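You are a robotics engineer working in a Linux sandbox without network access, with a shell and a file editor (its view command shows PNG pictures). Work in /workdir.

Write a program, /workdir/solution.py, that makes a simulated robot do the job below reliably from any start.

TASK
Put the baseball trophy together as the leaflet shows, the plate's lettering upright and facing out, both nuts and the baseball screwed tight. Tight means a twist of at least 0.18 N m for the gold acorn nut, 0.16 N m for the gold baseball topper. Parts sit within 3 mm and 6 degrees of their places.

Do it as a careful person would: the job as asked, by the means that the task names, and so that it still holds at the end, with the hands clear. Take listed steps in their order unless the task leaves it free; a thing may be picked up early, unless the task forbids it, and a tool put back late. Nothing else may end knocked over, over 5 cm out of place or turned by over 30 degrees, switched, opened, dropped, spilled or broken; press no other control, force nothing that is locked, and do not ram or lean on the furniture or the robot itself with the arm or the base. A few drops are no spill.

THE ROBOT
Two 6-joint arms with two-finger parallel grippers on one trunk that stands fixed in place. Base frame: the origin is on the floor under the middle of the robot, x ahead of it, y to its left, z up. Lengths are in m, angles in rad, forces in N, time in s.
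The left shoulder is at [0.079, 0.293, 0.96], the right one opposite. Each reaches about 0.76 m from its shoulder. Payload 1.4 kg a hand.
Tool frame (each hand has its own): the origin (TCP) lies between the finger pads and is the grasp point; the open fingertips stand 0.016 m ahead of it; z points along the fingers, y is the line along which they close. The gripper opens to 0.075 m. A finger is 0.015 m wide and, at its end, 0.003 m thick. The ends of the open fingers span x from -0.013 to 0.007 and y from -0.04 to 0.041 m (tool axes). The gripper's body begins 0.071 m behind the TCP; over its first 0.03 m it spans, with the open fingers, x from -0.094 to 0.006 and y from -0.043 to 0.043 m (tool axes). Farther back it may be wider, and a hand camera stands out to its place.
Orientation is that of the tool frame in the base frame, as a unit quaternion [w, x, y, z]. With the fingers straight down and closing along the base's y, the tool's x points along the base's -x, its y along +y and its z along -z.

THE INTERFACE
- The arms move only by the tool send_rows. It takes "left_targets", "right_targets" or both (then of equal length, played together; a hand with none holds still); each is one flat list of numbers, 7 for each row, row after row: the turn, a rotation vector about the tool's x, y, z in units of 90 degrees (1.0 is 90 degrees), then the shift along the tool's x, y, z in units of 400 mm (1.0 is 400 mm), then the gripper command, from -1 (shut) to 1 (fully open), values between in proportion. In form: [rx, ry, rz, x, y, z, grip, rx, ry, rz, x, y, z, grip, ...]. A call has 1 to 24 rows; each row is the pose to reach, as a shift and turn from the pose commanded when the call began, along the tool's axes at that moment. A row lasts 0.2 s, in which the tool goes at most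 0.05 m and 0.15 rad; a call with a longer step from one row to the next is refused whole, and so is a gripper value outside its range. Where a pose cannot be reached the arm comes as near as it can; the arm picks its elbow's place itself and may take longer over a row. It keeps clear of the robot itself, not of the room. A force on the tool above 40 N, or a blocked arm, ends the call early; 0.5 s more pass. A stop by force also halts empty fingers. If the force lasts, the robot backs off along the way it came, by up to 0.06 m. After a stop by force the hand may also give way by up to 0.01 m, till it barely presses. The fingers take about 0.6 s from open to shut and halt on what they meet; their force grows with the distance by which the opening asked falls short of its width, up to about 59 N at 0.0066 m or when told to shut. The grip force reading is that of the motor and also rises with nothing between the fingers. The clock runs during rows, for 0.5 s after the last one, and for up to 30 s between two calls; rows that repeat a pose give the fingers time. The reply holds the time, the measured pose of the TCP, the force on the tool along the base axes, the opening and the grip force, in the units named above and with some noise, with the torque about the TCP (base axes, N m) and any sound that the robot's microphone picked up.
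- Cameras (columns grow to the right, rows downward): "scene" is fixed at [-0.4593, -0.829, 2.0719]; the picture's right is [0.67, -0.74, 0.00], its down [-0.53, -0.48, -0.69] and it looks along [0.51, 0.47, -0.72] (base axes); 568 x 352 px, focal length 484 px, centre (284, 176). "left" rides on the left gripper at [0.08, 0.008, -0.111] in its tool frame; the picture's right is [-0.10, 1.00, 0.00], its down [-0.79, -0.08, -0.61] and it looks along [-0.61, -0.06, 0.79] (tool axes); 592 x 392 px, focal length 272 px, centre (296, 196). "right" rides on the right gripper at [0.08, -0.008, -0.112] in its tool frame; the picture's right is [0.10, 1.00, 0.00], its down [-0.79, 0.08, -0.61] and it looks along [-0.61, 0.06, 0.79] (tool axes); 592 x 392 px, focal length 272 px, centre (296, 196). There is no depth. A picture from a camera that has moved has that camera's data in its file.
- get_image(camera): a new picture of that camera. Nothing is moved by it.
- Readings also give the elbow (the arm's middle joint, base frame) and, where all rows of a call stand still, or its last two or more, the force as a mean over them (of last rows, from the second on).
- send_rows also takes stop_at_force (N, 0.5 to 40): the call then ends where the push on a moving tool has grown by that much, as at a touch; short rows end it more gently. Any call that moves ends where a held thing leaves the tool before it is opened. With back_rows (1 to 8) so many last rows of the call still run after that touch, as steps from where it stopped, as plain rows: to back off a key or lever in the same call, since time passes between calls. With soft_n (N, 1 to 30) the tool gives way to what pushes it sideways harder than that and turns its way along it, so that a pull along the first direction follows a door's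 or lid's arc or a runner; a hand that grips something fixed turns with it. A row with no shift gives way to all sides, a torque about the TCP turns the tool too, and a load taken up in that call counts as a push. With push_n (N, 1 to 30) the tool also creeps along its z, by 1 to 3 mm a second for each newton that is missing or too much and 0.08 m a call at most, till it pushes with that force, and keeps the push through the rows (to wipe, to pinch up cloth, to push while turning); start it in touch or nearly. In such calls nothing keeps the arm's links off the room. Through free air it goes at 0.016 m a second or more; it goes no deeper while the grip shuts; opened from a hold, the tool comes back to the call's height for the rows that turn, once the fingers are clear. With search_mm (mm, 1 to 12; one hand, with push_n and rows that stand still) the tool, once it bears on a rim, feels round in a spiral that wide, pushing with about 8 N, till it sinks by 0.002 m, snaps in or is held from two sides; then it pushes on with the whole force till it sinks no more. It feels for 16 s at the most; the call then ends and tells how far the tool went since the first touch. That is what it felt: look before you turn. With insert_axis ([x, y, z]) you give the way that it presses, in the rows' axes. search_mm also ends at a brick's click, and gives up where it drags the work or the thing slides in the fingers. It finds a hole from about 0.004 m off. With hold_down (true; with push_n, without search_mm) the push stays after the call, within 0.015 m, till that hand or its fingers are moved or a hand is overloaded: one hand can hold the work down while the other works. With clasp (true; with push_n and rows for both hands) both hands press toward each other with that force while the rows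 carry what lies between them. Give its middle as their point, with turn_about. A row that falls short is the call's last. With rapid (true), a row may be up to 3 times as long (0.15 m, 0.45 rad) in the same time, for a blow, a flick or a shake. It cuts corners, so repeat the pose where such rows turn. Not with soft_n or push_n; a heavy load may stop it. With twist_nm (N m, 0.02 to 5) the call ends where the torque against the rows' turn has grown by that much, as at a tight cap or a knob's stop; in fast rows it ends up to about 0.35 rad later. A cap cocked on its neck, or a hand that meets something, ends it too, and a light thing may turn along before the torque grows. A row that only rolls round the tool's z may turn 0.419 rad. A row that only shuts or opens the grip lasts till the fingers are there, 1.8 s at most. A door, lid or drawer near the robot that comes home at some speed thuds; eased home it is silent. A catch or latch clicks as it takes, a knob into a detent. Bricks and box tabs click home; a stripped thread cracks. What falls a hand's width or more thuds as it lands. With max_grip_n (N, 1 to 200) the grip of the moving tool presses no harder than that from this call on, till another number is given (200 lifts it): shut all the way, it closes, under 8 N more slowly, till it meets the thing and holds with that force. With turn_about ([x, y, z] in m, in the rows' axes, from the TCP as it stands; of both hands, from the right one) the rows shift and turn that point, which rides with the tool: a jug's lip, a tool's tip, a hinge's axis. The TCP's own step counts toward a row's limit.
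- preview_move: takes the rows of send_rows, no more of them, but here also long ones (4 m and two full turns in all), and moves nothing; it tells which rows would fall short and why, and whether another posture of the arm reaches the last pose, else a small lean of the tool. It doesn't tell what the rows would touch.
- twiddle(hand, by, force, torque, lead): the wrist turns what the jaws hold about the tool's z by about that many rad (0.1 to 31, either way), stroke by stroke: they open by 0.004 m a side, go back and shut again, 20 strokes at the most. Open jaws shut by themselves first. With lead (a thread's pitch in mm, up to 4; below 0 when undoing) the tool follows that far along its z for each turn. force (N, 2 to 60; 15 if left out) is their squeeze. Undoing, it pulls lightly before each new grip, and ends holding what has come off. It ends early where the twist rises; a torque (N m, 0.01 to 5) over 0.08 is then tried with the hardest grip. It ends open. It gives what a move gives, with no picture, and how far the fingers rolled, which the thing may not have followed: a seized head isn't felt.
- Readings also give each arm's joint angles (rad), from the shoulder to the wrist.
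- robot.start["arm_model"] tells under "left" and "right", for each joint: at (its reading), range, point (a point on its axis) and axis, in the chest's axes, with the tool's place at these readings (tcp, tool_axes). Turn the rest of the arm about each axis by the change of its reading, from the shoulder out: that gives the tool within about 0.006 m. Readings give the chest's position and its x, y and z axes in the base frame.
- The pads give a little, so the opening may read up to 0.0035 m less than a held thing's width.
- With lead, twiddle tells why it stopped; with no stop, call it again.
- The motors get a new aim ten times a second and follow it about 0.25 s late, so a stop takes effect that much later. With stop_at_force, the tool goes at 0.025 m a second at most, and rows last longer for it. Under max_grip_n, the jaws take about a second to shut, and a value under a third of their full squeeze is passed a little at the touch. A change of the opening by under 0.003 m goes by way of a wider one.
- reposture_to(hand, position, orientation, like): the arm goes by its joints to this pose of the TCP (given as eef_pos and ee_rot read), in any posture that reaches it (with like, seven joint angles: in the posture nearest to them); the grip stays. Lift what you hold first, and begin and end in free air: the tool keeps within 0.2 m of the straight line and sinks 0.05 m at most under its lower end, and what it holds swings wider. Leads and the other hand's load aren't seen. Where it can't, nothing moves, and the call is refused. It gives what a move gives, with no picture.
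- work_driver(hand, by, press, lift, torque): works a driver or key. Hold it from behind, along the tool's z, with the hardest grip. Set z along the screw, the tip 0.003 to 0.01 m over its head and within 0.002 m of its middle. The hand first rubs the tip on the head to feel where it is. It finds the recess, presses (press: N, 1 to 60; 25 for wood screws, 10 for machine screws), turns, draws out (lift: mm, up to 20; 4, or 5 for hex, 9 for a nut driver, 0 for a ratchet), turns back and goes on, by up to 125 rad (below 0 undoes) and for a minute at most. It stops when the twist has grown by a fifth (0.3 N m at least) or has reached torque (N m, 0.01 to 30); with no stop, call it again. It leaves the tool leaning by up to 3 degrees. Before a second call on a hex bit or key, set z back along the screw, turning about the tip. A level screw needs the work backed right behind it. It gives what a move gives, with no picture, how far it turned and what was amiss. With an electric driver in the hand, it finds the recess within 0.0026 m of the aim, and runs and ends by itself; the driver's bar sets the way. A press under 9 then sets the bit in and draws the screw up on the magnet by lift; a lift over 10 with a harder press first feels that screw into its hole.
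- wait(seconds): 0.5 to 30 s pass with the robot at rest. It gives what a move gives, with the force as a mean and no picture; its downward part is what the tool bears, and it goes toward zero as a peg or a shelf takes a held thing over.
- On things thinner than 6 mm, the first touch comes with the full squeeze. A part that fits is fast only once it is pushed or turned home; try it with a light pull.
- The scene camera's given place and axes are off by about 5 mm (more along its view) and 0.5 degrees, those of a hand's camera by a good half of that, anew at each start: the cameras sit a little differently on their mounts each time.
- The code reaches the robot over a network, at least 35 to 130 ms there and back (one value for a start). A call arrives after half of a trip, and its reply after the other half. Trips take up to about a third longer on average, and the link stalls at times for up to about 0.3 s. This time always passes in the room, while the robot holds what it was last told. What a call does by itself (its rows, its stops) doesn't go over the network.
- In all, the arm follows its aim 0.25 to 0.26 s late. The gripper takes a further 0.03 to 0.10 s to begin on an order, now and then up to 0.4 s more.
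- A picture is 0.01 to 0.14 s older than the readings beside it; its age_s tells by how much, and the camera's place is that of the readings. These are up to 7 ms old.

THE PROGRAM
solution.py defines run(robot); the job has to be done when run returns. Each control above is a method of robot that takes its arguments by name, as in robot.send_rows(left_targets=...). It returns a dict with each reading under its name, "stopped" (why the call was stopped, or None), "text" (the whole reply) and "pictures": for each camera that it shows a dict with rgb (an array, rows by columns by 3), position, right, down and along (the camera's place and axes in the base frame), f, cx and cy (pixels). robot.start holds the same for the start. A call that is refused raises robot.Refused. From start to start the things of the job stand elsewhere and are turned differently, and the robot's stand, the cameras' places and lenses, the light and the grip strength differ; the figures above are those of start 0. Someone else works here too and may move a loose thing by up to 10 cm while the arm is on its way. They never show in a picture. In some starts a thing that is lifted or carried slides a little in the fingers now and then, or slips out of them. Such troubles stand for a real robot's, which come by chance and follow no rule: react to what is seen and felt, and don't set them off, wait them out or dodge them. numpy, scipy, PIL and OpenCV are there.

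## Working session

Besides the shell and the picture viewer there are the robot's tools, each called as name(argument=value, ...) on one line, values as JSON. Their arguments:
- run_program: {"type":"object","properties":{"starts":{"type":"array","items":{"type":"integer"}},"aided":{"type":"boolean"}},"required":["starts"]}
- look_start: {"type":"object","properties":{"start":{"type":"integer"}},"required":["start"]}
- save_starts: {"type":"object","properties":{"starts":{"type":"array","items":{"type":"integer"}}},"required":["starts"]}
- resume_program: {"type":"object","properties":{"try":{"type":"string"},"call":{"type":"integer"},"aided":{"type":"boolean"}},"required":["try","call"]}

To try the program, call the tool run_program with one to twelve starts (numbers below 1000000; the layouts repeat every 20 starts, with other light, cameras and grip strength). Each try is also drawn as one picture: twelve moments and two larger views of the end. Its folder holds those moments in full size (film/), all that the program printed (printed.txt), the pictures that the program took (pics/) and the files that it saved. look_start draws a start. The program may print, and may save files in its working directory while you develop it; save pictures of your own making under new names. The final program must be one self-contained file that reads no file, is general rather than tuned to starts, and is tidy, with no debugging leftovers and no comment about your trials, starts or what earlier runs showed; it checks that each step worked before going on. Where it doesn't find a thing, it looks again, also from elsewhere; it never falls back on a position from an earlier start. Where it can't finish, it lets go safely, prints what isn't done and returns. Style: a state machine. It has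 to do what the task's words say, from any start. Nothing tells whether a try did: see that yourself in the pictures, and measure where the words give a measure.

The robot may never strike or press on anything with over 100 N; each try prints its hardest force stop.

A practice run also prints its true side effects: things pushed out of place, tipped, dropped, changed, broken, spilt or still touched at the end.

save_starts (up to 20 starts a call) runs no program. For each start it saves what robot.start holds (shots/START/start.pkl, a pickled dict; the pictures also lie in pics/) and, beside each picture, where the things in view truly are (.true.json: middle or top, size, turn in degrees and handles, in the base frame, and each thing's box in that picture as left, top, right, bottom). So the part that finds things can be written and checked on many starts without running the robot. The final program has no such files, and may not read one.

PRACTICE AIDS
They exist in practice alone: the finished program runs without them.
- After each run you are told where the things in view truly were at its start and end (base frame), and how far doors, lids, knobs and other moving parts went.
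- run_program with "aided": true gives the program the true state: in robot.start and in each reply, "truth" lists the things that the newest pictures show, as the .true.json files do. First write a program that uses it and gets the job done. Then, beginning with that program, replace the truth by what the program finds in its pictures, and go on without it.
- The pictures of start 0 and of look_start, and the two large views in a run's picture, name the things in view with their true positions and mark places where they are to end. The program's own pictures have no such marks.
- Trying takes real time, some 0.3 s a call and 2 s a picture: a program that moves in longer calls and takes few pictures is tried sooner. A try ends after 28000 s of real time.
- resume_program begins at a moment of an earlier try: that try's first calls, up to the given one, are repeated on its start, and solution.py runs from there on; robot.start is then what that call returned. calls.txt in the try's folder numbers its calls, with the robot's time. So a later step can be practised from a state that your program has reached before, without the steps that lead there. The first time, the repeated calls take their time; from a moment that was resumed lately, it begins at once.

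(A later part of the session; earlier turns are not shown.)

```bash
cd /workdir; cat src/c_view.py src/d_world.py
```

```text
from b_shapes import *
# ---------------------------------------------------------------- pictures

# Hues as log(red / green) and log(blue / green), less those of the table.
HUES = np.array([[0, 0], [0.42, -1.1], [1.7, 0.1], [0.17, 0.1], [0.17, 0.1], [0.3, -0.17]] + [[0.17, 0.1]] * 3)
TINTS = np.exp(np.insert(HUES, 1, 0, axis=1))
TINTS /= norm(TINTS)[:, None]

# How well a kind of thing in a pose covers a patch of colour, and if enough of it is in plain view.
Match = namedtuple('Match', 'score plain kind pose yaw')


def ramp(value, low, high):
    return np.clip((value - low) / (high - low), 0, 1)


def rows_of(table, chosen):
    return {key: column[chosen] for key, column in table.items()}


class View:
    """One picture, with a map for each colour and the pose of its camera."""

    def __init__(self, picture):
        self.pose, self.focal = np.eye(4), picture['f']
        self.centre = np.array([picture['cx'], picture['cy']]) - 0.5
        image = picture['rgb'].astype(np.float32)
        self.size = np.array(image.shape[1::-1])
        logs = np.log(cv2.GaussianBlur(image, (0, 0), 0.8) + 6)
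        a, b, light = logs[..., 0] - logs[..., 1], logs[..., 2] - logs[..., 1], logs[..., 1]
        table = (a + b < -0.12) & (a < 0) & (b > -0.45) & (light > 3.7)
        if table.sum() < 500:
            raise Trouble('the camera does not see the table')
        for _ in range(3):
            a0, b0 = np.median(a[table]), np.median(b[table])
            table = (np.hypot(a - a0, b - b0) < 0.06) & (light > 3.7)
        self.image = (image / np.exp([a0, 0, b0])).astype(np.float32)
        a, b, light = a - a0, b - b0, np.exp(light - np.median(light[table]))
        red = ramp(a, 0.55, 0.8) * ramp(b, -0.55, -0.35)
        gold = ramp(-b, 0.25, 0.5) * (1 - red)
        wood = ramp(a, 0.15, 0.25) * ramp(-b, 0, 0.08) * (1 - gold) * (1 - red)
        green = (1 - ramp(0.85 * a + 0.5 * b, 0.06, 0.13)) * (1 - gold) * ramp(light, 0.15, 0.3)
        grey = np.clip(1 - red - gold - wood - green, 0, 1)
        dark = (1 - ramp(light, 0.45, 0.65)) * (1 - red) * (1 - gold)
        self.maps = np.stack([green, gold, red, grey * ramp(light, 0.25, 0.45), dark, wood, grey, dark, gold])
        # What may lie just inside and just outside the outline of a piece of each colour.
        self.inner, lit = self.maps.copy(), ramp(light, 0.15, 0.3)
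        self.inner[RED] = np.maximum(red, ramp(a, 0.2, 0.35) * ramp(b, -0.25, -0.12))
        self.inner[[STONE, STEEL]] *= 1 - ramp(a, 0.33, 0.43)
        self.beside = np.stack([1 - green, (1 - gold) * lit, (1 - self.inner[RED]) * lit, green,
                                1 - dark, green, green, 1 - dark, dark])
        # Grey things can be told only where the table is behind them.
        solid = cv2.morphologyEx(table.astype(np.uint8), cv2.MORPH_OPEN, np.ones((7, 7)))
        if solid.any():
            cv2.fillConvexPoly(solid, cv2.convexHull(cv2.findNonZero(solid)), 1)
        self.over_table = solid > 0

    def project(self, points):
        seen = apply(inv(self.pose), points)
        depth = seen[..., 2]
        return self.focal * seen[..., :2] / np.maximum(depth, 1e-3)[..., None] + self.centre, depth

    def rays(self, pixels):
        return np.c_[(pixels - self.centre) / self.focal, np.ones(len(pixels))] @ self.pose[:3, :3].T

    def ground(self, pixel, height):
        ray = self.rays(np.array([pixel]))[0]
        return self.pose[:3, 3] + ray * (height - self.pose[2, 3]) / min(ray[2], -1e-3)

    def within(self, pixels, border=3):
        return ((pixels > border) & (pixels < self.size - 1 - border)).all(-1)

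    def cells(self, pixels):
        return tuple(np.moveaxis(np.clip(np.rint(pixels), 0, self.size - 1).astype(int), -1, 0)[::-1])

    def read(self, maps, colour, pixels):
        return maps[(colour, *self.cells(pixels))]

    def cast(self, things, pixels):
        """The depth, the number and the colour of the piece that each pixel shows."""
        rays = self.rays(pixels)
        depth, number, colour = np.full(len(rays), np.inf), np.full(len(rays), -1), np.full(len(rays), TABLE)
        lengths = (rays * rays).sum(1)
        for i, thing in enumerate(things):
            back = inv(thing.pose())
            eye, local = apply(back, self.pose[:3, 3]), rays @ back[:3, :3].T
            for j, piece in enumerate(thing.pieces):
                way = piece.middle - eye
                near = np.flatnonzero(way @ way - (local @ way) ** 2 / lengths < piece.radius ** 2)
                slope = local[near] @ piece.planes[:, :3].T + 1e-12
                steps = -(piece.planes[:, :3] @ eye + piece.planes[:, 3]) / slope
                enter = np.where(slope < 0, steps, -np.inf).max(1)
                hit = (enter < np.where(slope > 0, steps, np.inf).min(1)) & (enter > 0) & (enter < depth[near])
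                depth[near[hit]], number[near[hit]], colour[near[hit]] = enter[hit], 10 * i + j, piece.colour
        return depth, number, colour

    def contour(self, piece, pose):
        """Points along a piece's outline: pixels, normals, depths and places on the piece."""
        pixels, depth = self.project(apply(pose, piece.corners))
        if depth.min() < 0.03:
            return np.zeros((0, 8))
        a = cv2.convexHull(pixels.astype(np.float32), returnPoints=False)[:, 0]
        b = np.roll(a, -1)
        sides = pixels[b] - pixels[a]
        lengths = norm(sides) + 1e-9
        ends = np.r_[0, np.cumsum(lengths)]
        spacing = min(3, ends[-1] / 24)
        along = np.arange(spacing / 2, ends[-1], spacing)
        k = np.searchsorted(ends, along) - 1
        a, b, share = a[k], b[k], ((along - ends[k]) / lengths[k])[:, None]
        pixels = pixels[a] + share * sides[k]
        share = share * depth[a, None] / (share * depth[a, None] + (1 - share) * depth[b, None])
        places = np.c_[depth, piece.corners]
        return np.c_[pixels, sides[k, ::-1] * [1, -1] / lengths[k, None], places[a] + share * (places[b] - places[a])]

    def outline(self, things):
        """The stretches of outline that should show against another colour."""
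        found = [np.zeros((0, 10))]
        for i, thing in enumerate(things):
            pose = thing.pose()
            for j, piece in enumerate(thing.pieces):
                if piece.traced:
                    points = self.contour(piece, pose)
                    found.append(np.c_[points, np.tile([10 * i + j, piece.colour], (len(points), 1))])
        found = np.vstack(found)
        found = found[self.within(found[:, :2])]
        edges = dict(pixel=found[:, :2], normal=found[:, 2:4], depth=found[:, 4], point=found[:, 5:8],
                     number=found[:, 8].astype(int), thing=found[:, 8].astype(int) // 10, colour=found[:, 9].astype(int))
        u, n, inside = edges['pixel'], edges['normal'], edges['colour']
        t = n[:, ::-1] * [-1, 1]
        probes = np.vstack([u - 0.7 * n, u - 2 * n + t, u + n, u + 2.5 * n + t, u + 2.5 * n - t])
        depth, number, colour = (column.reshape(5, -1) for column in self.cast(things, probes))
        clear = (number[0] == edges['number']) & (colour[1] == inside) & (depth[3] > edges['depth'] - 0.01)
        clear &= (colour[2] != inside) & (colour[2] == colour[3]) & (colour[3] == colour[4]) & (colour[2] < BLACK)
        clear &= (colour[2] == TABLE) & self.over_table[self.cells(u + 4 * n)] | ~np.isin(inside, (STONE, STEEL, WOOD))
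        edges['colour'] = inside = np.where((inside == GOLD) & (colour[2] == DARK), GLEAM, inside)
        # Nothing can be told against the floor or in deep shadow, and from close by a rod's thread frays its outline.
        clear &= (inside != STEEL) | (edges['depth'] > 0.09)
        clear &= self.read(self.inner, inside, u + 4 * n) + self.read(self.beside, inside, u + 4 * n) > 0.5
        return rows_of(edges, clear & ((colour[2] != DARK) | (inside == GLEAM)))

    def agreement(self, edges, pixels, inward=1.5, outward=2.5):
        """How well an outline, with its points at these pixels, parts its colour from another."""
        n, colour = edges['normal'], edges['colour']
        return (self.read(self.inner, colour, pixels - inward * n) * self.read(self.beside, colour, pixels + outward * n)).mean(-1)

    def best_shift(self, edges, reach, step=1):
        """The shift in pixels at which an outline agrees most with the picture."""
        edges = rows_of(edges, slice(None, None, len(edges['pixel']) // 150 + 1))
        grid = np.arange(-int(reach / step), int(reach / step) + 1) * step
        shifts = np.stack(np.meshgrid(grid, grid), -1).reshape(-1, 1, 2)
        score = self.agreement(edges, edges['pixel'] + shifts)
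        best = (score - 0.03 * norm(shifts[:, 0]) / reach).argmax()
        return shifts[best, 0], score[best]

    def measure(self, edges, reach, shift=0):
        """Finds each edge point along its normal, to a fraction of a pixel."""
        steps = np.arange(-reach - 3, reach + 3.01, 0.5)
        u, n, colour = edges['pixel'] + shift, edges['normal'], edges['colour']
        if not len(u):
            return dict(edges, found=u)
        lines = u[:, None] + steps[:, None] * n[:, None]
        t = (n[:, ::-1] * [-1, 1])[:, None]
        profile = sum(cv2.remap(self.image, (lines + k * t).astype(np.float32), None, cv2.INTER_LINEAR,
                                borderMode=cv2.BORDER_REPLICATE) for k in (-1, 0, 1)) / 3
        inner, outer = (self.read(maps, colour[:, None], lines) for maps in (self.inner, self.beside))
        likely = np.maximum(inner[:, :-12], inner[:, 2:-10]) * np.maximum(outer[:, 12:], outer[:, 10:-2])
        # The edge is where the background's share rises most, however the piece is shaded.
        tint, behind = TINTS[colour], np.where(np.isin(colour, (GOLD, RED))[:, None], TINTS[STONE], TINTS[TABLE])
        mix = behind - (behind * tint).sum(1)[:, None] * tint
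        mix[np.isin(colour, (DARK, BLACK))], mix[colour == GLEAM] = 1, (-1, -0.7, 0.5)
        signal = (profile * (mix / norm(mix)[:, None])[:, None]).sum(2)
        slope = np.lib.stride_tricks.sliding_window_view(signal, 9, axis=1) @ [-.3, -.7, -1, -.7, 0, .7, 1, .7, .3]
        slope, rows = slope[:, 2:-2], np.arange(len(u))
        k = (slope * (likely + 0.05))[:, 1:-1].argmax(1) + 1
        for _ in range(2):
            k = k + (slope[rows, k + 1] > slope[rows, k]) - (slope[rows, k - 1] > slope[rows, k]) * 1
            k = np.clip(k, 1, slope.shape[1] - 2)
        before, peak, after = slope[rows, k - 1], slope[rows, k], slope[rows, k + 1]
        offset = steps[6 + k] + 0.25 * (after - before) / np.maximum(2 * peak - before - after, 1e-6)
        good = (peak >= np.maximum(before, after)) & (likely[rows, k] > 0.4) & (peak > 6)
        return rows_of(dict(edges, found=u + offset[:, None] * n), good)

    def mask(self, pieces, pose, mask=None):
        mask = np.zeros(self.size[::-1], np.uint8) if mask is None else mask
        for piece in pieces:
            pixels, depth = self.project(apply(pose, piece.corners[apply(inv(self.pose) @ pose, piece.corners)[:, 2] > 0.005]))
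            if len(depth) > 2:
                cv2.fillConvexPoly(mask, cv2.convexHull(np.rint(pixels * 8).astype(np.int32)), 1, shift=3)
        return mask

    def cover(self, things):
        """The pixels that these things take up, with a small border."""
        mask = np.zeros(self.size[::-1], np.uint8)
        for thing in things:
            self.mask(thing.pieces, thing.pose(), mask)
        return cv2.dilate(mask, np.ones((5, 5))) > 0

    def blobs(self, colour, free, known):
        """The patches of one colour that lie on the table and are not accounted for."""
        patches = ((self.maps[STEEL if colour == STONE else colour] > 0.5) & free).astype(np.uint8)
        patches = cv2.morphologyEx(patches, cv2.MORPH_CLOSE, np.ones((3, 3)))
        patches = cv2.morphologyEx(patches, cv2.MORPH_OPEN, np.ones((7, 7) if colour == STONE else (3, 3)))
        count, labels, stats, _ = cv2.connectedComponentsWithStats(patches)
        for label in np.flatnonzero(stats[1:, cv2.CC_STAT_AREA] > 50) + 1:
            blob = (labels == label).astype(np.uint8)
            rim = (cv2.dilate(blob, np.ones((11, 11))) > cv2.dilate(blob, np.ones((5, 5)))) & ~known
            if rim.any() and self.maps[TABLE][rim].mean() > (0.65 if colour == STONE else 0.55):
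                yield blob

    def match(self, blob, free, kind, rest):
        """The pose in which a kind of thing, resting so, covers a blob best."""
        pieces = [piece for piece in SHAPES[kind] if piece.colour != STEEL]
        height = TOP + apply(rest, pieces[0].middle)[2]
        free = free.astype(np.uint8)

        def middle(mask):
            moments = cv2.moments(mask, True)
            return self.ground(np.array([moments['m10'], moments['m01']]) / max(moments['m00'], 1), height)

        def attempt(yaw):
            pose = frame((*target[:2], TOP)) @ spin(yaw) @ rest
            for _ in range(2):
                pose = frame(np.clip(target - middle(self.mask(pieces, pose) & free), -0.05, 0.05)) @ pose
            whole = self.mask(pieces, pose)
            shared, shown = cv2.countNonZero(whole & blob), cv2.countNonZero(whole & free)
            plain = shown > 0.6 * whole.sum() and self.within(self.project(apply(pose, pieces[0].corners))[0], -3).all()
            return Match(shared / (shown + cv2.countNonZero(blob) - shared), plain, kind, pose, yaw)

        target = middle(blob)
        if not (0.15 < target[0] < 1 and abs(target[1]) < 0.9 and norm(target - self.pose[:3, 3]) < 0.8):
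            return Match(0, False, kind, None, 0)
        if kind in ROUND and abs(rest[2, 2]) > 0.99:
            return attempt(0)
        best = max(map(attempt, np.arange(0, 360, 20) * DEG), key=lambda one: one.score)
        for step in np.array([10, 5, 2.5]) * DEG:
            best = max([best, attempt(best.yaw - step), attempt(best.yaw + step)], key=lambda one: one.score)
        return best

    def share(self, colour, piece, pose):
        """How much of a piece's place in the picture has a colour."""
        inside = self.mask([piece], pose) > 0
        return self.maps[colour][inside].mean() if inside.any() else 0.0

    def presence(self, thing, things):
        """How much of what should show of a thing has its colour."""
        pixels = np.argwhere(self.mask(thing.pieces, thing.pose()))[:, ::-1]
        pixels = pixels[::len(pixels) // 400 + 1]
        _, number, colour = self.cast(things, pixels)
        own = (number // 10 == things.index(thing)) & (colour == thing.pieces[0].colour)
        return self.read(self.inner, colour[own], pixels[own]).mean() if own.sum() > 30 else 0.0
from c_view import *
# --------------------------------------------------------------- the filter

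SLACK = np.array([3.2, 0.8, 0.3, 0.3, 1.0, 0.8]) * MM  # play between motor and link
WOBBLE = np.array([1 * MM] * 3 + [0.2 * DEG] * 3)  # what the arm model leaves over
STANDING = np.array([0.03, 0.03, 0.1 * MM, 0.05 * DEG, 0.05 * DEG, 0.3])


class ArmModel:
    """Where a hand and its camera truly are, given the motors' angles."""

    DOUBT = np.r_[[0.04] * 6, [0.012] * 3, [0.015] * 3, WOBBLE, [0.003] * 3, [0.005] * 3, [0.3] * 9]

    def __init__(self, start, side):
        self.side, self.chain = side, Chain(start, side)
        self.q, self.sense, self.gap = self.chain.at.copy(), np.zeros(6), start[side + '_finger_gap']
        self.given_mount = inv(self.chain.home) @ self.camera_as_read(start['pictures'][side])
        self.mount, self.stand = self.given_mount, frame(self.chain.points[0])
        self.offsets, self.wobble, self.blur = np.zeros(6), np.zeros(6), np.zeros(9)
        self.q_seen, self.slot = self.q, None

    @staticmethod
    def camera_as_read(picture):
        axes = np.c_[picture['right'], picture['down'], picture['along']]
        return frame(picture['position'], Rotation.from_matrix(axes).as_matrix())

    def pose(self, q=None):
        link = self.q - SLACK * self.sense if q is None else q
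        return nudged(self.stand @ frame(-self.chain.points[0]) @ self.chain.forward(link + self.offsets), self.wobble)

    def solve(self, pose):
        """The joint angles that truly bring the tool to a pose, or None."""
        q = self.chain.inverse(frame(self.chain.points[0]) @ inv(self.stand) @ nudged(pose, -self.wobble))
        return None if q is None else q - self.offsets

    def change(self, delta):
        self.offsets = self.offsets + delta[:6]
        self.stand = nudged(self.stand, delta[6:12])
        self.wobble = self.wobble + delta[12:18]
        self.mount = nudged(self.mount, delta[18:24])
        self.blur = self.blur + delta[24:]

    def twists(self, size, camera=False):
        twists, pose = np.zeros((6, size)), self.pose()
        own = [self.chain.twists(self.q + self.offsets), twist_of(np.eye(3), self.stand[:3, 3]),
               twist_of(np.eye(3), pose[:3, 3]), camera * twist_of(pose[:3, :3], (pose @ self.mount)[:3, 3])]
        twists[:, self.slot[:24]] = np.hstack(own)
        return twists

    def hand(self):
        return [Thing('left finger', frame((0, self.gap / 2, 0)), self),
                Thing('right finger', frame((0, -self.gap / 2, 0)), self), Thing('palm', np.eye(4), self)]


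class World:
    """A Kalman filter over the errors of the arms and the poses of the things."""

    def __init__(self, arms):
        self.arms, self.things, self.members, self.cov = arms, [], [], np.zeros((0, 0))
        for arm in arms:
            self.enrol(arm, arm.DOUBT)

    def enrol(self, member, doubt):
        member.slot = len(self.cov) + np.arange(len(doubt))
        self.cov = np.pad(self.cov, (0, len(doubt)))
        self.members.append(member)
        self.loosen(member.slot, doubt)

    def loosen(self, slot, doubt):
        self.cov[slot, slot] += np.square(doubt)

    def doubt(self, member):
        return np.sqrt(self.cov[member.slot, member.slot])

    def jostle(self, thing, shift, turn, sag=0.0):
        """Allows for a held thing having shifted and turned between the fingers, and slid down by sag."""
        askew = turn / 6 if thing.kind in ('plate', 'base') else turn
        lever = np.linalg.inv(twist_of(np.eye(3), thing.local[:3, 3])) * [shift, shift / 3, shift, askew, turn, askew]
        lever = np.c_[lever, np.r_[thing.parent.pose()[2, :3] * sag, 0, 0, 0]]
        self.cov[np.ix_(thing.slot, thing.slot)] += lever @ lever.T

    def put(self, thing, pose, parent, doubt):
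        """Starts a thing afresh at a pose in the world, carried by parent."""
        thing.parent, thing.doubted = parent, False
        thing.local = pose if parent is None else inv(parent.pose()) @ pose
        if thing.slot is None:
            self.enrol(thing, np.zeros(6))
        if thing not in self.things:
            self.things.append(thing)
        self.cov[thing.slot] = self.cov[:, thing.slot] = 0
        self.loosen(thing.slot, doubt)

    def age(self, arm):
        """Forgets as much of the arm's wobble as it has moved since its last picture."""
        keep, slot = 0.97 * np.exp(-(norm(arm.q - arm.q_seen) / 0.6) ** 2), arm.slot[12:18]
        arm.wobble, arm.q_seen = arm.wobble * keep, arm.q
        self.cov[slot] *= keep
        self.cov[:, slot] *= keep
        self.loosen(slot, WOBBLE * np.sqrt(1 - keep ** 2))

    def linearise(self, arm, view, things, edges):
        """How far each edge point moves along its normal with each state."""
        size = len(self.cov)
        camera, jacobian = arm.twists(size, True), np.zeros((len(edges['pixel']), size))
        for i in np.unique(edges['thing']):
            own = edges['thing'] == i
            points, n = apply(things[i].pose(), edges['point'][own]), edges['normal'][own]
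            seen = apply(inv(view.pose), points)
            pull = np.c_[n, -(n * seen[:, :2]).sum(1) / seen[:, 2]] * view.focal / seen[:, 2:] @ view.pose[:3, :3].T
            jacobian[own] = np.c_[pull, np.cross(points, pull)] @ (things[i].twists(size) - camera)
        jacobian[np.arange(len(jacobian)), arm.slot[24:][edges['colour']]] = 1
        return jacobian

    def spread(self, arm, view, things, edges):
        jacobian = self.linearise(arm, view, things, edges)
        return np.sqrt(((jacobian @ self.cov) * jacobian).sum(1))

    def solve(self, arm, view, things, edges, moved, scatter):
        """One robust step of the update; moved sums up the steps so far."""
        jacobian = self.linearise(arm, view, things, edges)
        miss = ((edges['pixel'] - edges['found']) * edges['normal']).sum(1) + arm.blur[edges['colour']]
        # Neighbouring points err alike, so a long outline counts for less per point.
        trust = 1 / (0.4 + np.bincount(edges['number'])[edges['number']] / 100)
        # So do the pictures of a held part, which all show it from one side.
        trust *= np.array([0.3 if thing.parent is arm and thing.kind in ROUND else 1 for thing in things])[edges['thing']]
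        step = np.zeros(len(moved))
        for widen in (6, 3, 1.5, 1, 1):
            weight = trust / (1 + ((miss + jacobian @ step) / (scatter * widen)) ** 2) / max(1, scatter) ** 2
            gain = np.eye(len(moved)) + self.cov @ (jacobian.T * weight @ jacobian)
            step = -np.linalg.solve(gain, self.cov @ (jacobian.T @ (weight * miss)) + moved)
        self.shift(step)
        moved += step
        view.pose = arm.pose() @ arm.mount
        edges['miss'] = miss + jacobian @ step
        return gain

    def shift(self, step):
        for member in self.members:
            member.change(step[member.slot])

    def rough_fit(self, arm, view, things, moved):
        """Brings a camera that is still far off within a few pixels."""
        edges = view.outline(things)
        edges = rows_of(edges, np.array([things[i].parent is not arm for i in edges['thing']], bool))
        if len(edges['pixel']) < 30:
            return False
        reach = min(48, 3 * np.percentile(self.spread(arm, view, things, edges), 20))
        if reach < 7:
            return True
        tries = []
        for roll in np.linspace(-1, 1, 9) * reach / 400:
            turned = (edges['pixel'] - view.centre) @ rot([0, 0, roll])[:2, :2] + view.centre
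            shift, score = view.best_shift(dict(edges, pixel=turned), reach, 2 + (reach > 20))
            tries.append((score, turned + shift))
        score, edges['found'] = max(tries, key=lambda one: one[0])
        if score > 0.25:
            self.solve(arm, view, things, edges, moved, 4)
        return score > 0.25

    def fit(self, arm, view, things, fitted, rough=False):
        """Fits the things to a picture; returns the share of each outline that was found."""
        view.pose, moved = arm.pose() @ arm.mount, np.zeros(len(self.cov))
        if rough and not self.rough_fit(arm, view, things, moved):
            return {}
        for reach in (5, 4, 3, 2, 2):
            edges = view.outline(things)
            shifts, keep = np.zeros_like(edges['pixel']), np.zeros(len(edges['pixel']), bool)
            expected = np.bincount(edges['thing'], minlength=len(things))
            spread = self.spread(arm, view, things, edges)
            for i in np.flatnonzero(expected >= 10):
                own = edges['thing'] == i
                search = np.clip(3 * spread[own].max(), 5, 16) if reach > 3 else 1
                shifts[own], score = view.best_shift(rows_of(edges, own), search)
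                keep[own] = score > 0.3 and things[i] in fitted
            edges = view.measure(rows_of(edges, keep), reach, shifts[keep] * (reach > 3))
            if len(edges['pixel']) < 10:
                self.shift(-moved)
                view.pose, found = arm.pose() @ arm.mount, np.zeros(len(things))
                break
            gain = self.solve(arm, view, things, edges, moved, 1.5 if reach > 3 else 0.6)
        else:
            self.cov = np.linalg.solve(gain, self.cov)
            self.cov = (self.cov + self.cov.T) / 2
            close = abs(edges['miss']) < np.maximum(1, 0.7 * MM * view.focal / edges['depth'])
            found = np.bincount(edges['thing'][close], minlength=len(things))
        view.edges, view.things = edges, things
        return {thing: found[i] / expected[i] for i, thing in enumerate(things) if expected[i] >= 20 and thing in fitted}
```

```bash
cd /workdir; cat src/e_arm.py src/f_plan.py src/g_sight.py
```

```text
from d_world import *
# ------------------------------------------------------------------- motion

LAG = np.array([5.3, 13, 9, 6.5, 9, 6.5]) * MM + SLACK  # how far friction keeps a joint behind its aim
STIFFNESS = np.array([80, 80, 80, 12, 12, 12])  # N m per rad
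OPEN = 0.075


class Arm(ArmModel):
    """Moves one arm to true poses, making up for the friction in its joints."""

    def __init__(self, robot, side):
        super().__init__(robot.start, side)
        self.robot, self.held, self.opening, self.parked = robot, None, OPEN, False
        self.aim, self.goal, self.way, self.trim = self.q, self.q, np.zeros(6), np.zeros(6)
        self.idle = [0.05]  # readings of the torque while the wrist turned freely
        self.shunned = []  # joint angles of grasps that did not work out

    def read(self, reply):
        w, *xyz = reply[self.side + '_ee_rot']
        q = self.chain.inverse(frame(reply[self.side + '_eef_pos'], Rotation.from_quat([*xyz, w]).as_matrix()))
        self.q = np.array(reply[self.side + '_joint angles'])[Chain.JOINTS] if q is None else q
        self.sense, self.gap = np.tanh((self.aim - self.q) / 0.003), reply[self.side + '_finger_gap']
        return reply

    def picture(self):
        picture = self.robot.get_image(camera=self.side)['pictures'][self.side]
        q = self.chain.inverse(self.camera_as_read(picture) @ inv(self.given_mount))
        self.q = self.q if q is None else q
        return picture

    def send(self, aims, **options):
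        """Commands these joint angles, one row each or more where the step is too long."""
        rows, last = [], self.aim
        for aim in aims:
            step = between(self.chain.forward(last), self.chain.forward(aim))
            count = int(max(norm(step[:3]) / 0.04, norm(step[3:]) / 0.145, abs(aim - last).max() / 0.15)) + 1
            rows += list(np.linspace(last, aim, count + 1)[1:])
            last = aim
        for first in range(0, len(rows), 24):
            back, targets = inv(self.chain.forward(self.aim)), []
            for self.aim in rows[first:first + 24]:
                step = back @ self.chain.forward(self.aim)
                targets += [*rotvec(step) / (np.pi / 2), *step[:3, 3] / 0.4, 2 * self.opening / OPEN - 1]
            reply = self.read(self.robot.send_rows(**{self.side + '_targets': list(map(float, targets))}, **options))
            if reply['stopped'] or any('reach' in key or 'short' in key for key in reply):
                self.resume()
                raise (Resisted if 'torque' in str(reply['stopped']) else Trouble)(f'the {self.side} arm was held up')
        return reply

    def resume(self):
        """Makes the arm's present pose its command, after a call that ended elsewhere."""
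        pose = self.chain.forward(self.q)
        *xyz, w = Rotation.from_matrix(pose[:3, :3]).as_quat()
        self.aim = self.q
        self.aim_at_rest()
        self.read(self.robot.reposture_to(hand=self.side, position=pose[:3, 3].tolist(), orientation=[w, *xyz],
                                          like=np.insert(self.q, 2, 0).tolist()))

    def angles(self, pose):
        q = self.solve(pose)
        if self.chain.margin(q) < 0.02:
            raise Trouble(f'the {self.side} arm cannot reach that far')
        return q

    def follow(self, path, **options):
        """Leads the links along a path of joint angles."""
        aims, turned = [], self.goal
        for self.goal in path:
            moving = abs(self.goal - turned) > 0.002
            self.way, turned = np.where(moving, np.sign(self.goal - turned), self.way), np.where(moving, self.goal, turned)
            aims.append(self.goal + self.way * LAG + self.trim)
        return self.send(aims + aims[-1:], **options)

    def line(self, pose, step=0.012):
        """Goes straight to a pose, by step in each row."""
        start = self.pose(self.goal)
        change = between(start, pose)
        count = int(max(norm(change[:3]) / step, norm(change[3:]) / 0.06)) + 1
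        return self.follow([self.angles(nudged(start, change * (i + 1) / count)) for i in range(count)])

    def error(self):
        """How far each link is short of its goal."""
        return self.goal - self.q + SLACK * self.sense

    def settle(self, pose, tolerance):
        """Comes exactly to a pose, each joint from the side that it needs to go on downward."""
        self.goal = self.angles(pose)
        ahead = self.angles(raised(pose, -0.015)) - self.goal
        self.way = np.where(abs(ahead) > 0.002, np.sign(ahead), np.where(self.way, self.way, 1))
        for _ in range(3):
            aim = self.goal + self.way * LAG + self.trim
            back = aim - self.way * (2 * LAG + 0.012)
            self.send([back, back, back, (aim + back) / 2, (5 * aim + back) / 6, aim, aim])
            if norm(between(self.pose(), pose)[:3] * [1, 1, 0.5]) < tolerance:
                break
            self.trim = np.clip(self.trim + 0.6 * self.error(), -0.05, 0.05)

    def brace(self, force):
        """Leads the soft joints by as much as they give when the tool exerts a force."""
        wrench = np.r_[force, np.cross(self.pose()[:3, 3], force)]
        self.trim = wrench @ self.chain.twists(self.q) / STIFFNESS

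    def relax(self):
        """Stays where the hand is and stops pushing."""
        self.aim_at_rest()
        self.send([self.q] * 2)

    def aim_at_rest(self):
        self.goal, self.way, self.trim = self.q, np.zeros(6), np.zeros(6)

    def grip(self, opening):
        self.opening = opening
        self.send([self.aim] * 3)

    def feels(self, kind):
        """Tells if the fingers are as far apart as a part of this kind is wide."""
        width = HOLDS[kind].width * MM
        return max(width - 0.0045, width / 3) < self.gap < width + 0.003
from e_arm import *
# -------------------------------------------------------------- free space

SKINS = {kind: np.vstack([piece.skin() for piece in pieces]) for kind, pieces in SHAPES.items()}
CORNERS = {kind: np.vstack([piece.faces.reshape(-1, 3) for piece in pieces]) for kind, pieces in SHAPES.items()}
STAND_FRONT, STAND_TOP = 0.185, 0.92  # the hands keep out of the robot's own stand

Body = namedtuple('Body', 'kind pose')
Load = namedtuple('Load', 'kind local')


def bodies(arm, q, opening, load=None):
    """Wrist, hand and load at these joint angles."""
    tool = arm.pose(q)
    parts = [('palm', np.eye(4)), ('camera', np.eye(4)), ('wrist', frame(arm.chain.wrist) @ spin(-arm.chain.senses[5] * q[5])),
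             ('left finger', frame((0, opening / 2, 0))), ('right finger', frame((0, -opening / 2, 0)))]
    return [Body(kind, tool @ local) for kind, local in parts + ([(load.kind, load.local)] if load else [])]


def skin_of(parts):
    return np.vstack([np.zeros((0, 3))] + [apply(pose, SKINS[kind]) for kind, pose in parts])


class Room:
    """Tells how much room a hand has among the things on the table."""

    def __init__(self, things, points=()):
        self.points = np.vstack([skin_of((thing.kind, thing.pose()) for thing in things), *points])

    def gap(self, parts, most=0.03):
        """The distance from bodies to the nearest thing, up to most."""
        least = most
        for kind, pose in parts:
            for piece in SHAPES[kind]:
                offsets = self.points - apply(pose, piece.middle)
                near = self.points[np.einsum('ij,ij->i', offsets, offsets) < (piece.radius + least) ** 2]
                if len(near):
                    least = min(least, (apply(inv(pose), near) @ piece.planes[:, :3].T + piece.planes[:, 3]).max(1).min())
        return least

    def clearance(self, parts, touching=False):
        """The gap to things, table and stand; with touching, fingers and load may meet the table."""
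        least = self.gap(parts)
        for kind, pose in parts:
            corners = apply(pose, CORNERS[kind])
            least = min(least, np.maximum(corners[:, 0] - STAND_FRONT, corners[:, 2] - STAND_TOP).min() + 0.02)
            if not touching or kind in ('palm', 'camera', 'wrist'):
                least = min(least, corners[:, 2].min() - TOP)
        return least

    def route(self, arm, goal):
        """A path of joint angles on which hand and load touch nothing."""
        def room_at(q):
            opening = arm.gap if arm.held else max(arm.gap, arm.opening)
            return self.clearance(bodies(arm, q, opening, arm.held)) if arm.chain.margin(q) > 0.02 else -1

        def stretch(a, b):
            step = between(arm.pose(a), arm.pose(b))
            return list(np.linspace(a, b, int(max(norm(step[:3]) / 0.025, abs(b - a).max() / 0.1)) + 2)[1:])

        def free(q, need):
            place = arm.pose(q)[:3, 3]
            return room_at(q) >= min(need, *(room + 8 * need * norm(place - end) for room, end in zip(tight, places)))

        def lifted(q, height):
            pose = raised(arm.pose(q), height)
            inward = np.r_[arm.chain.shoulder - pose[:2, 3], 0]
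            for share in np.arange(0, 0.4, 0.03):
                above = arm.solve(frame(inward * share) @ pose)
                if arm.chain.margin(above) > 0.04:
                    return above
            return q

        ends = arm.goal, goal
        places, tight = [arm.pose(q)[:3, 3] for q in ends], [room_at(q) - 0.003 for q in ends]
        levels = max(place[2] for place in places) + np.arange(0, 0.2, 0.03)
        detours = [[]] + [[lifted(q, level - place[2]) for q, place in zip(ends, places)] for level in levels]
        swerves = [[a, (a + b) / 2 + CHANCE.normal(0, 0.25, 6), b] for a, b in detours[1:] for _ in range(10)]
        for need, choices in ((0.025, detours), (0.014, detours), (0.02, swerves), (0.006, detours + swerves)):
            for vias in choices:
                stops = [ends[0], *vias, goal]
                legs = [stretch(a, b) for a, b in zip(stops, stops[1:])]
                if all(free(q, need) for leg in legs for q in leg):
                    return [q for leg in legs for q in leg + leg[-1:]]
        raise Trouble(f'the {arm.side} arm finds no free way')
from f_plan import *
# ------------------------------------------------------------------ looking

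CELL = 0.01
GRID = np.stack(np.meshgrid(np.arange(0.1, 1, CELL), np.arange(-0.9, 0.9, CELL), TOP, indexing='ij'), -1)[:, :, 0]
IN_BLOCK = frame((0, 0, 4 * MM))
SEATED = np.array([0.4 * MM] * 3 + [0.5 * DEG] * 3)
PUT_DOWN = STANDING * [0.1, 0.1, 1, 1, 1, 0.2]


class Sight(World):
    """Keeps the world up to date from the pictures, and finds what is missing in it."""

    def __init__(self, arms):
        super().__init__(arms)
        self.votes = np.zeros(GRID.shape[:2])  # above zero where the table top has been seen
        self.unseen = np.ones(GRID.shape[:2])  # where a missing thing may be
        self.tuned, self.fingers_seen = set(), {arm: 0 for arm in arms}
        self.view, self.hand, self.shares = None, [], {}  # of the last picture

    def all(self, kind):
        return [thing for thing in self.things if thing.kind == kind]

    def one(self, kind):
        if not self.all(kind):
            raise Trouble(f'the {kind} is not where it was')
        return self.all(kind)[0]

    def missing(self):
        return [kind for kind, count in COUNTS.items() if len(self.all(kind)) < count]

    def stack(self, thing):
        """A thing with all that it carries."""
        return [thing] + [other for other in self.things if other.parent is thing]

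    def loose(self):
        return [thing for thing in self.things if thing.parent is None and thing.kind not in ('base', 'block')]

    def doubts(self):
        return [thing for thing in self.things if thing.doubted and thing.parent is None]

    def forget(self, thing):
        self.things = [other for other in self.things if other not in self.stack(thing)]
        self.unseen += 0.2 + np.exp(-(norm(GRID[..., :2] - thing.place()[:2]) / 0.15) ** 2)

    def leads(self):
        """Points worth looking at: things in doubt, or else table within reach that has not shown bare of late."""
        if self.doubts():
            return Room(self.doubts()).points
        reach = np.min([norm(GRID[..., :2] - arm.chain.shoulder) for arm in self.arms], 0)
        taken = cKDTree(Room(self.things).points[:, :2]).query(GRID[..., :2])[0] < 0.012
        weights = ((self.unseen * (self.table() > CELL) * ~taken + 1e-6) * (reach < 0.8)).ravel()
        return CHANCE.choice(GRID.reshape(-1, 3), 300, p=weights / weights.sum())

    def look(self, arm):
        """Takes a picture and brings the world up to date with it."""
        self.view, self.hand = View(arm.picture()), arm.hand()
        self.age(arm)
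        for thing in self.things:
            if thing.parent is None:
                self.loosen(thing.slot, STANDING * [0.003, 0.003, 0, 0, 0, 0.003])
        if self.fingers_seen[arm] < 4 and arm.gap > 0.07:
            self.fingers_seen[arm] += np.count_nonzero([*self.fit(arm, self.view, self.hand, self.hand).values()]) == 2
        self.shares = self.fit(arm, self.view, self.things + self.hand, self.things, rough=arm not in self.tuned)
        if self.shares.get(arm.held, 1) < 0.55:
            self.jostle(arm.held, 3 * MM, 6 * DEG)
            self.refit(arm, arm.held)
        if any(self.shares.get(base, 0) > 0.5 for base in self.all('base')):
            self.tuned.add(arm)
        if arm in self.tuned:
            self.chart()
            for thing in [thing for thing in self.shares if thing.parent is None]:
                thing.doubted = self.share(thing) < (0.5 if thing.kind in ROUND else 0.3)
                if thing.doubted and thing.kind == 'base':
                    self.trace(arm, thing)
                elif thing.doubted and self.vacant(thing):
                    self.forget(thing)
        if arm in self.tuned or not self.all('base'):
            self.discover(arm)

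    def refit(self, arm, thing):
        self.shares.update(dict.fromkeys(self.stack(thing), 0))
        self.shares.update(self.fit(arm, self.view, self.things + self.hand, self.stack(thing)))

    def share(self, thing):
        """How much of its outline, or of that of a part on it, the last picture has where expected."""
        return max(self.shares.get(one, 0) for one in self.stack(thing))

    def sees(self, thing):
        """Tells if the last picture shows a thing where it should be, by its outline or else by its colour."""
        if thing not in self.things:
            return False
        enough = {'plate': 0.65, 'base': 1}.get(thing.kind, 0.87)
        return self.share(thing) > 0.3 or self.view.presence(thing, self.things + self.hand) > enough

    def vacant(self, thing):
        """Tells if the picture shows the bare table where a thing should be."""
        shown = (self.view.mask(thing.pieces, thing.pose()) > 0) & ~self.view.cover(self.hand)
        return shown.any() and self.view.maps[TABLE][shown].mean() > 0.6

    def chart(self):
        """Notes where the last picture shows the bare table; from low down, its edge would pass for the top."""
        view = self.view
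        pixels, depth = view.project(GRID)
        hidden = view.cover(self.things + self.hand)[view.cells(pixels)]
        shown, bare = view.within(pixels) & (depth > 0) & (depth < 0.8) & ~hidden, view.read(view.maps, TABLE, pixels) > 0.8
        self.unseen[shown] *= np.where(bare, 0.01, 0.8)[shown]
        if view.pose[2, 3] > TOP + 0.2:
            self.votes[shown] += np.where(bare, 1, -1.5)[shown]

    def trace(self, arm, base):
        """Looks for the base, with all that is on it, round about where it was."""
        view, stack, pose = self.view, self.stack(base), base.pose()
        edges = view.outline(stack)
        edges = rows_of(edges, np.flatnonzero(edges['colour'] != STEEL)[::len(edges['pixel']) // 120 + 1])
        if len(edges['pixel']) < 60 or not view.within(view.project(apply(pose, base.pieces[0].corners))[0]).all():
            return
        points = np.array([apply(inv(pose) @ stack[i].pose(), point) for i, point in zip(edges['thing'], edges['point'])])
        steps = np.arange(-30, 31) * 0.004
        shifts, tries = np.array(list(itertools.product(steps, steps, [0]))), []
        for turn in np.arange(-8, 9) * 4 * DEG:
            scores = view.agreement(edges, view.project(apply(pose @ spin(turn), points) + shifts[:, None])[0], 4, 5)
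            tries.append((scores.max(), frame(shifts[scores.argmax()]) @ pose @ spin(turn)))
        score, found = max(tries, key=lambda one: one[0])
        if score > max(0.5, view.agreement(edges, edges['pixel'], 4, 5) + 0.15):
            self.put(base, found, None, PUT_DOWN)
            self.refit(arm, base)
            base.doubted = self.share(base) < 0.3

    def discover(self, arm):
        """Adds missing things, and moves those that show up in a new place."""
        view = self.view
        for colour in (STONE, WOOD, RED, GOLD):
            lost, kinds = self.doubts(), [kind for kind in COUNTS if SHAPES[kind][0].colour == colour]
            if not set(kinds) & {*self.missing(), *(thing.kind for thing in lost)}:
                continue
            sure = [thing for thing in self.things if thing not in lost and thing.parent not in lost]
            known = view.cover(sure)
            free = ~known & ~view.cover(self.hand) & (view.over_table | (colour != STONE))
            for blob in view.blobs(colour, free, known):
                open_ = free & (view.maps[GOLD] + view.maps[DARK] < 0.5) | (blob > 0) if colour == WOOD else free
                match = max((view.match(blob, open_, kind, np.eye(4)) for kind in kinds), key=lambda one: one.score)
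                if match.score < 0.7 or not match.plain or not (arm in self.tuned or match.kind == 'base'):
                    continue
                if Room(sure).gap([(match.kind, match.pose)]) < -0.003:
                    continue
                stale = [thing for thing in self.all(match.kind) if thing in lost and thing.doubted]
                if stale:
                    self.admit(arm, min(stale, key=lambda thing: norm(thing.place() - match.pose[:3, 3])), match.pose)
                elif match.kind in self.missing():
                    self.admit(arm, Thing(match.kind), match.pose)

    def admit(self, arm, thing, pose):
        """Puts a thing at a pose where a patch suggests it, if its outline bears that out."""
        view, things, former = self.view, list(self.things), thing.local
        if thing.kind == 'base':
            pose = max(pose, pose @ spin(np.pi), key=lambda one: view.share(DARK, thing.pieces[1], one))
            if view.share(DARK, thing.pieces[1], pose) < 0.3:
                return
        if thing.kind == 'block' and pose[0, 1] < 0:
            pose = pose @ spin(np.pi)
        for other in self.loose():
            if other.doubted and other is not thing and Room([other]).gap([(thing.kind, pose)]) < 0:
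                self.forget(other)
        self.put(thing, pose, None, STANDING)
        if thing.kind == 'block' and not self.all('plate'):
            self.put(Thing('plate'), pose @ IN_BLOCK, thing, SEATED)
        self.refit(arm, thing)
        if self.shares[thing] < (0.6 if thing.kind in ROUND else 0.4):
            self.things, thing.doubted = things, True
            thing.local, self.shares[thing] = pose if former is None else former, 0
        elif thing.kind == 'base':
            self.tuned.add(arm)

    def table(self):
        """For each cell, how far it is from the table's rim."""
        solid = cv2.morphologyEx(np.pad(self.votes > 0, 30).astype(np.uint8), cv2.MORPH_OPEN, np.ones((3, 3)))
        solid = cv2.morphologyEx(solid, cv2.MORPH_CLOSE, np.ones((27, 27)))
        return cv2.distanceTransform(solid, cv2.DIST_L2, 5)[30:-30, 30:-30] * CELL - CELL / 2
```

```bash
cd /workdir; cat src/h_grasp.py
```

```text
from g_sight import *
# ----------------------------------------------------------------- planning

# The leaflet's steps: the place of each part on the base, and the height at which it enters.
Step = namedtuple('Step', 'kind place entry')
STEPS = [Step('plate', (0, -30.3, 26), 34)] + [
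    Step(kind, (x, 9.5, height), 151)
    for kind, height, xs in (('ring', 24, both(62)), ('column', 40, both(62)), ('slab', 125, [0]),
                             ('nut', 137, both(62)), ('topper', 137, [0])) for x in xs]
HOVER, BACK_OFF = 0.006, 0.05

# A plan takes a thing with the tool at one pose and brings it to goal; sweep is the room that needs.
Plan = namedtuple('Plan', 'cost arm tool goal sweep', defaults=(None, []))


def wide(kind):
    """The opening with which the fingers come to a part."""
    return min(OPEN, (HOLDS[kind].width + (16 if kind == 'base' else 24)) * MM)


def seat_on(base, step, turn=0.0):
    return base @ frame(np.array(step.place) * MM) @ spin(turn)


def heights(step):
    """How far over its place a part is let go and is lined up; a ring slides down the rest of its rod."""
    return {'ring': 0.058, **THREADS}.get(step.kind, 0), (step.entry - step.place[2]) * MM + HOVER


def strain(arm, tool):
    """What a pose costs: more near a joint's stop, full stretch or a grasp that failed, endless out of reach."""
    q = arm.solve(tool)
    if arm.chain.margin(q) < 0.05 or q[2] < 0.45:
        return np.inf
    return (0.25 * q[5] ** 2 + 2 * max(0, 0.9 - q[2]) + 2 * max(0, 0.2 - arm.chain.margin(q))
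            + sum(abs(q - shunned).max() < 0.2 for shunned in arm.shunned))


def passing(plan, room, tools, opening, load=None, need=0.004):
    """The plan with the hand passing these poses, and the cost of the lack of room there."""
    sweep, least = [], 1.0
    for tool in tools:
        q = plan.arm.solve(tool)
        parts = q is not None and bodies(plan.arm, q, opening, load)
        least = min(least, room.clearance(parts, touching=True)) if parts else -1
        if least < need:
            return plan._replace(cost=np.inf)
        sweep += parts
    return plan._replace(cost=plan.cost + 40 * max(0, need + 0.015 - least), sweep=plan.sweep + sweep)


def cheapest(options, checked=lambda plan: plan, patience=8):
    """The plan with the least cost, checking the options in their order and only as far as needed."""
    best = Plan(np.inf, None, None)
    for option in sorted(options, key=lambda plan: plan.cost):
        if option.cost >= best.cost or not patience:
            break
        option = checked(option)
        best = min(best, option, key=lambda plan: plan.cost)
        patience -= option.cost < np.inf
    return best if best.cost < np.inf else None


def vantage(world, arms, active, targets):
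    """A pose high over the table from which a hand's camera has a good view of the targets."""
    things = [thing for thing in world.things if thing.parent not in arms]
    room, view, plans, targets = Room(things), copy.copy(world.view), [], CHANCE.choice(targets, 200)
    for _ in range(2000):
        arm, (yaw, slant, distance) = CHANCE.choice(arms), CHANCE.uniform((-2.2, 5 * DEG, 0.25), (2.2, 65 * DEG, 0.6))
        eye = apply(frame(CHANCE.choice(targets)) @ pointing(yaw, slant), (0, 0, -distance))
        tool = frame(eye) @ pointing(yaw, slant - 22 * DEG) @ frame(-arm.mount[:3, 3])
        if tool[0, 3] < 0.28 or tool[2, 3] < TOP + 0.2 or norm(tool[:2, 3] - arm.chain.shoulder) > 0.5 or strain(arm, tool) > 1.2:
            continue
        parts = bodies(arm, arm.solve(tool), arm.gap, arm.held)
        if room.clearance(parts) < 0.03:
            continue
        view.pose = tool @ arm.mount
        pixels, depth = view.project(targets)
        hand = [Thing(*part) for part in parts if part.kind not in ('camera', 'wrist')]
        shown = view.within(pixels, 40) & (view.cast(things + hand, pixels)[0] > depth - 0.004)
        worth = (shown * np.minimum(1, 0.3 / norm(targets - eye))).sum() * CHANCE.uniform(0.6, 1) * (1 + 0.2 * (arm is active))
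        plans.append(Plan(-worth, arm, tool))
        if len(plans) == 30:
            break
    return cheapest(plans)


def grasps(arms, thing, upright=False):
    """The ways within reach to hold a standing part."""
    hold, pose = HOLDS[thing.kind], thing.pose()
    if thing.kind in ('plate', 'base'):
        # The palm has to pass the rods; on the base it may help to close the fingers askew.
        tilts = [sign * tilt for sign in (1, -1) for tilt in (15, 30, 34, 38, 42, 46, 50)]
        ways = (0, 180), tilts, (0, 5, 10) if thing.kind == 'base' else [0], range(-24, 25, 6)
    else:
        ways = range(0, 360, 15), [0] if upright else (0, 15, 25, 33, 40, 46, 52, 58, 64), [0], [0]
    for yaw, tilt, skew, along in itertools.product(*ways):
        place = frame((np.array(hold.place) + (along, 0, skew / 3.5)) * MM, rot([skew * DEG, 0, 0]))
        tool = pose @ place @ pointing(yaw * DEG, tilt * DEG) @ frame((-4 * MM * np.sin(tilt * DEG), 0, -hold.depth * MM))
        for arm in arms:
            cost = strain(arm, tool)
            if cost < np.inf:
                cost = (cost + strain(arm, raised(tool, BACK_OFF))) / 2
                yield Plan(cost + abs(tilt) / 30 + skew / 3 + abs(along) / 40, arm, tool)


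def approached(plan, kind, room):
    return passing(plan, room, [raised(plan.tool, height) for height in (0, 0.025, BACK_OFF)], wide(kind))


def placing(arm, load, goals, span, room, need=0.004):
    """The best of the goals, each with its cost, to lower a held part to; span is the heights over it."""
    options = []
    for cost, goal in goals:
        tool = goal @ inv(load.local)
        cost += strain(arm, raised(tool, span[1] + 0.006))
        if cost < np.inf:
            options.append(Plan(cost + strain(arm, raised(tool, span[0])), arm, tool, goal))
    return cheapest(options, lambda plan: passing(
        plan, room, [raised(plan.tool, height + 0.002) for height in span], wide(load.kind), need=need), patience=4)


def seating(arm, load, step, base, room, need=0.004):
    """The best turn in which to bring a held part to its place, the camera in front if it can be."""
    turns = np.array({'plate': [0], 'slab': [0, 180]}.get(step.kind, range(0, 360, 15))) * DEG
    goals = [seat_on(base, step, turn) for turn in turns]
    costs = [0.3 * abs(wrap(heading(inv(base) @ goal @ inv(load.local)) + np.pi / 2)) for goal in goals]
    return placing(arm, load, zip(costs, goals), heights(step), room, need)


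def carrying(options, thing, room, lowering, patience=8):
    """The best of these grasps, given how to plan the lowering of the part."""
    def checked(plan):
        plan = approached(plan, thing.kind, room)
        end = plan.cost < np.inf and lowering(plan.arm, Load(thing.kind, inv(plan.tool) @ thing.pose()))
        if not end:
            return plan._replace(cost=np.inf)
        return plan._replace(cost=plan.cost + end.cost, goal=end.goal, sweep=plan.sweep + end.sweep)
    return cheapest(options, checked, patience)


def mounting(arms, thing, step, base, room):
    """The best way to take a part from where it is straight to its place on the base."""
    return carrying(grasps(arms, thing, upright=True), thing, room, lambda arm, load: seating(arm, load, step, base, room))


def on_grid(values, points):
    cells = np.rint((points[..., :2] - GRID[0, 0, :2]) / CELL).astype(int)
    return values[tuple(np.moveaxis(np.clip(cells, 0, np.array(values.shape) - 1), -1, 0))]


def spots(world, thing, arm, takers, sweep):
    """Free places on the table for a part, with their costs, best within the upright reach of a taker."""
    taken = Room([other for other in world.things if other is not thing], [skin_of(sweep)]).points
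    taken, rim = cKDTree(taken[taken[:, 2] < TOP + 0.11, :2]), world.table()
    cells = GRID[::2, ::2].reshape(-1, 3)
    cells = cells[(on_grid(world.votes, cells) > 0) & (norm(cells[:, :2] - arm.chain.shoulder) < 0.62) & (norm(cells - thing.place()) > 0.03)]
    reach = np.min([norm(cells[:, :2] - taker.chain.shoulder) for taker in takers], 0)
    costs = (8 * np.maximum(0, reach - 0.41) + 2 * (reach > 0.455) + 10 * np.maximum(0, 0.32 - cells[:, 0])
             + norm(cells - thing.place()))
    long, found = thing.kind == 'slab', []
    radius = 0.036 if long else norm(CORNERS[thing.kind][:, :2]).max()
    for turn in np.arange(0, 360, 30) * DEG:
        discs = cells[:, None] + np.linspace(-0.06, 0.06, 5)[:, None] * spin(turn)[:3, 0] * long
        gap, edge = taken.query(discs[..., :2])[0].min(1) - radius, on_grid(rim, discs).min(1) - radius
        total = costs + 20 * np.maximum(0, 0.06 - gap) + 20 * np.maximum(0, 0.05 - edge)
        total[(gap < 0.025) | (edge < 0.02)] = np.inf
        found += [(total[i], frame(cells[i]) @ spin(turn)) for i in np.argsort(total)[:30] if total[i] < np.inf]
    return found


def ferrying(world, arms, thing, takers, sweep, room):
    """The best way to move a part to a free place that is clear of sweep."""
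    plans = []
    for arm in arms:
        goals = spots(world, thing, arm, takers, sweep)
        plans.append(goals and carrying(grasps([arm], thing), thing, room, patience=3, lowering=lambda arm, load: placing(
            arm, load, goals, (0, BACK_OFF), room)))
    return cheapest(filter(None, plans))


def plumb(arm, place, roll=0.0):
    """The tool pointing straight down at a place, rolled from where its wrist is straight."""
    return frame(place) @ pointing(np.arctan2(*(place[:2] - arm.chain.shoulder)[::-1]), 0, roll)


def rod_strain(arm, base, step):
    """What it costs an arm to work straight down on a step's place."""
    return strain(arm, plumb(arm, seat_on(base, step)[:3, 3] + (0, 0, heights(step)[1] + 0.068)))


def holder_grasps(world, arms, thing):
    """The grasps on the holder or on the plate with which the palm clears the rods, one for each attitude."""
    base = world.one('base')
    pose = base.pose() if thing is base else thing.pose() @ inv(seat_on(np.eye(4), STEPS[0]))
    points = apply(inv(base.pose()), Room([one for one in world.stack(base) if one.kind != 'plate']).points)
    own, best = Room([], [apply(pose, points[points[:, 2] > 0.036])]), {}
    for plan in sorted(grasps(arms, thing), key=lambda plan: plan.cost):
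        key = plan.arm, tuple(np.round(plan.tool[:3, :3].ravel(), 2))
        if key not in best and plan.cost < np.inf:
            plan = approached(plan, thing.kind, own)
            if plan.cost < np.inf:
                best[key] = plan._replace(sweep=[])
    return list(best.values())


def path_to(start, site):
    change = between(start, site)
    return [nudged(start, change * share) for share in np.linspace(0, 1, int(norm(change[:3]) / 0.03) + 2)]


def hauling(options, base, site, room):
    """The best of these grasps to slide the base to a site."""
    def checked(plan):
        load = Load('base', inv(plan.tool) @ base.pose())
        tools = [pose @ inv(load.local) for pose in path_to(base.pose(), site)]
        plan = plan._replace(cost=plan.cost + max(strain(plan.arm, tool) for tool in tools + [raised(tools[-1], 0.04)]), goal=site)
        return passing(plan, room, tools[1:], wide('base'), load, need=0.012)
    return cheapest(options, lambda plan: checked(approached(plan, 'base', room)))


def sites(world, arms, pulls, plate_grasps):
    """Places for the base from which the arms can do the rest, with their costs, the best first."""
    base, plate, rim, found = world.one('base'), world.one('plate'), world.table(), []
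    others = [thing for thing in world.things if thing.parent is None and thing is not base]
    outlines = [apply(thing.pose(), SKINS[thing.kind][SKINS[thing.kind][:, 2] < 0.003]) for thing in others]
    owners, outlines = np.repeat(np.arange(len(others)), list(map(len, outlines))), np.vstack(outlines)
    tolls = np.array([np.inf if thing.kind == 'block' else 0.6 for thing in others])
    cells = GRID[::2, ::2].reshape(-1, 3)
    for turn in np.arange(-20, 31, 10) * DEG:
        axes = spin(heading(base.pose()) + turn)
        rods = cells[:, None] + apply(axes, [np.array(step.place) * MM for step in STEPS[1:3]])
        reach = np.min([norm(rods[..., :2] - arm.chain.shoulder) for arm in arms], 0).max(1)
        edge = on_grid(rim, cells[:, None] + apply(axes, SHAPES['base'][0].corners)).min(1)
        costs = (20 * np.maximum(0, reach - 0.36) + 20 * np.maximum(0, 0.34 - rods[..., 0].min(1))
                 + 20 * np.maximum(0, 0.03 - edge) + 2 * norm(cells - base.place()) + abs(turn))
        for i in np.flatnonzero((reach < 0.41) & (edge > 0.012) & (rods[..., 0].min(1) > 0.29)):
            site = frame(cells[i]) @ axes
            swept = np.any([(abs(apply(inv(pose), outlines)[:, :2]) < (0.11, 0.057)).all(1)
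                            for pose in path_to(base.pose(), site)[1:]], 0)
            found.append(Plan(costs[i] + tolls[np.unique(owners[swept])].sum(), None, None, site))

    def least(plans, move):
        return min((plan.cost + strain(plan.arm, move @ plan.tool) for plan in plans), default=np.inf)

    def checked(plan):
        cost = plan.cost + least(pulls, plan.goal @ inv(base.pose()))
        if plate.parent is not base:
            cost += least(plate_grasps, raised(seat_on(plan.goal, STEPS[0]), 0.02) @ inv(plate.pose()))
        return plan._replace(cost=cost)
    found = sorted(found, key=lambda plan: plan.cost)[:300]
    return sorted((plan for plan in map(checked, found) if plan.cost < np.inf), key=lambda plan: plan.cost)
```

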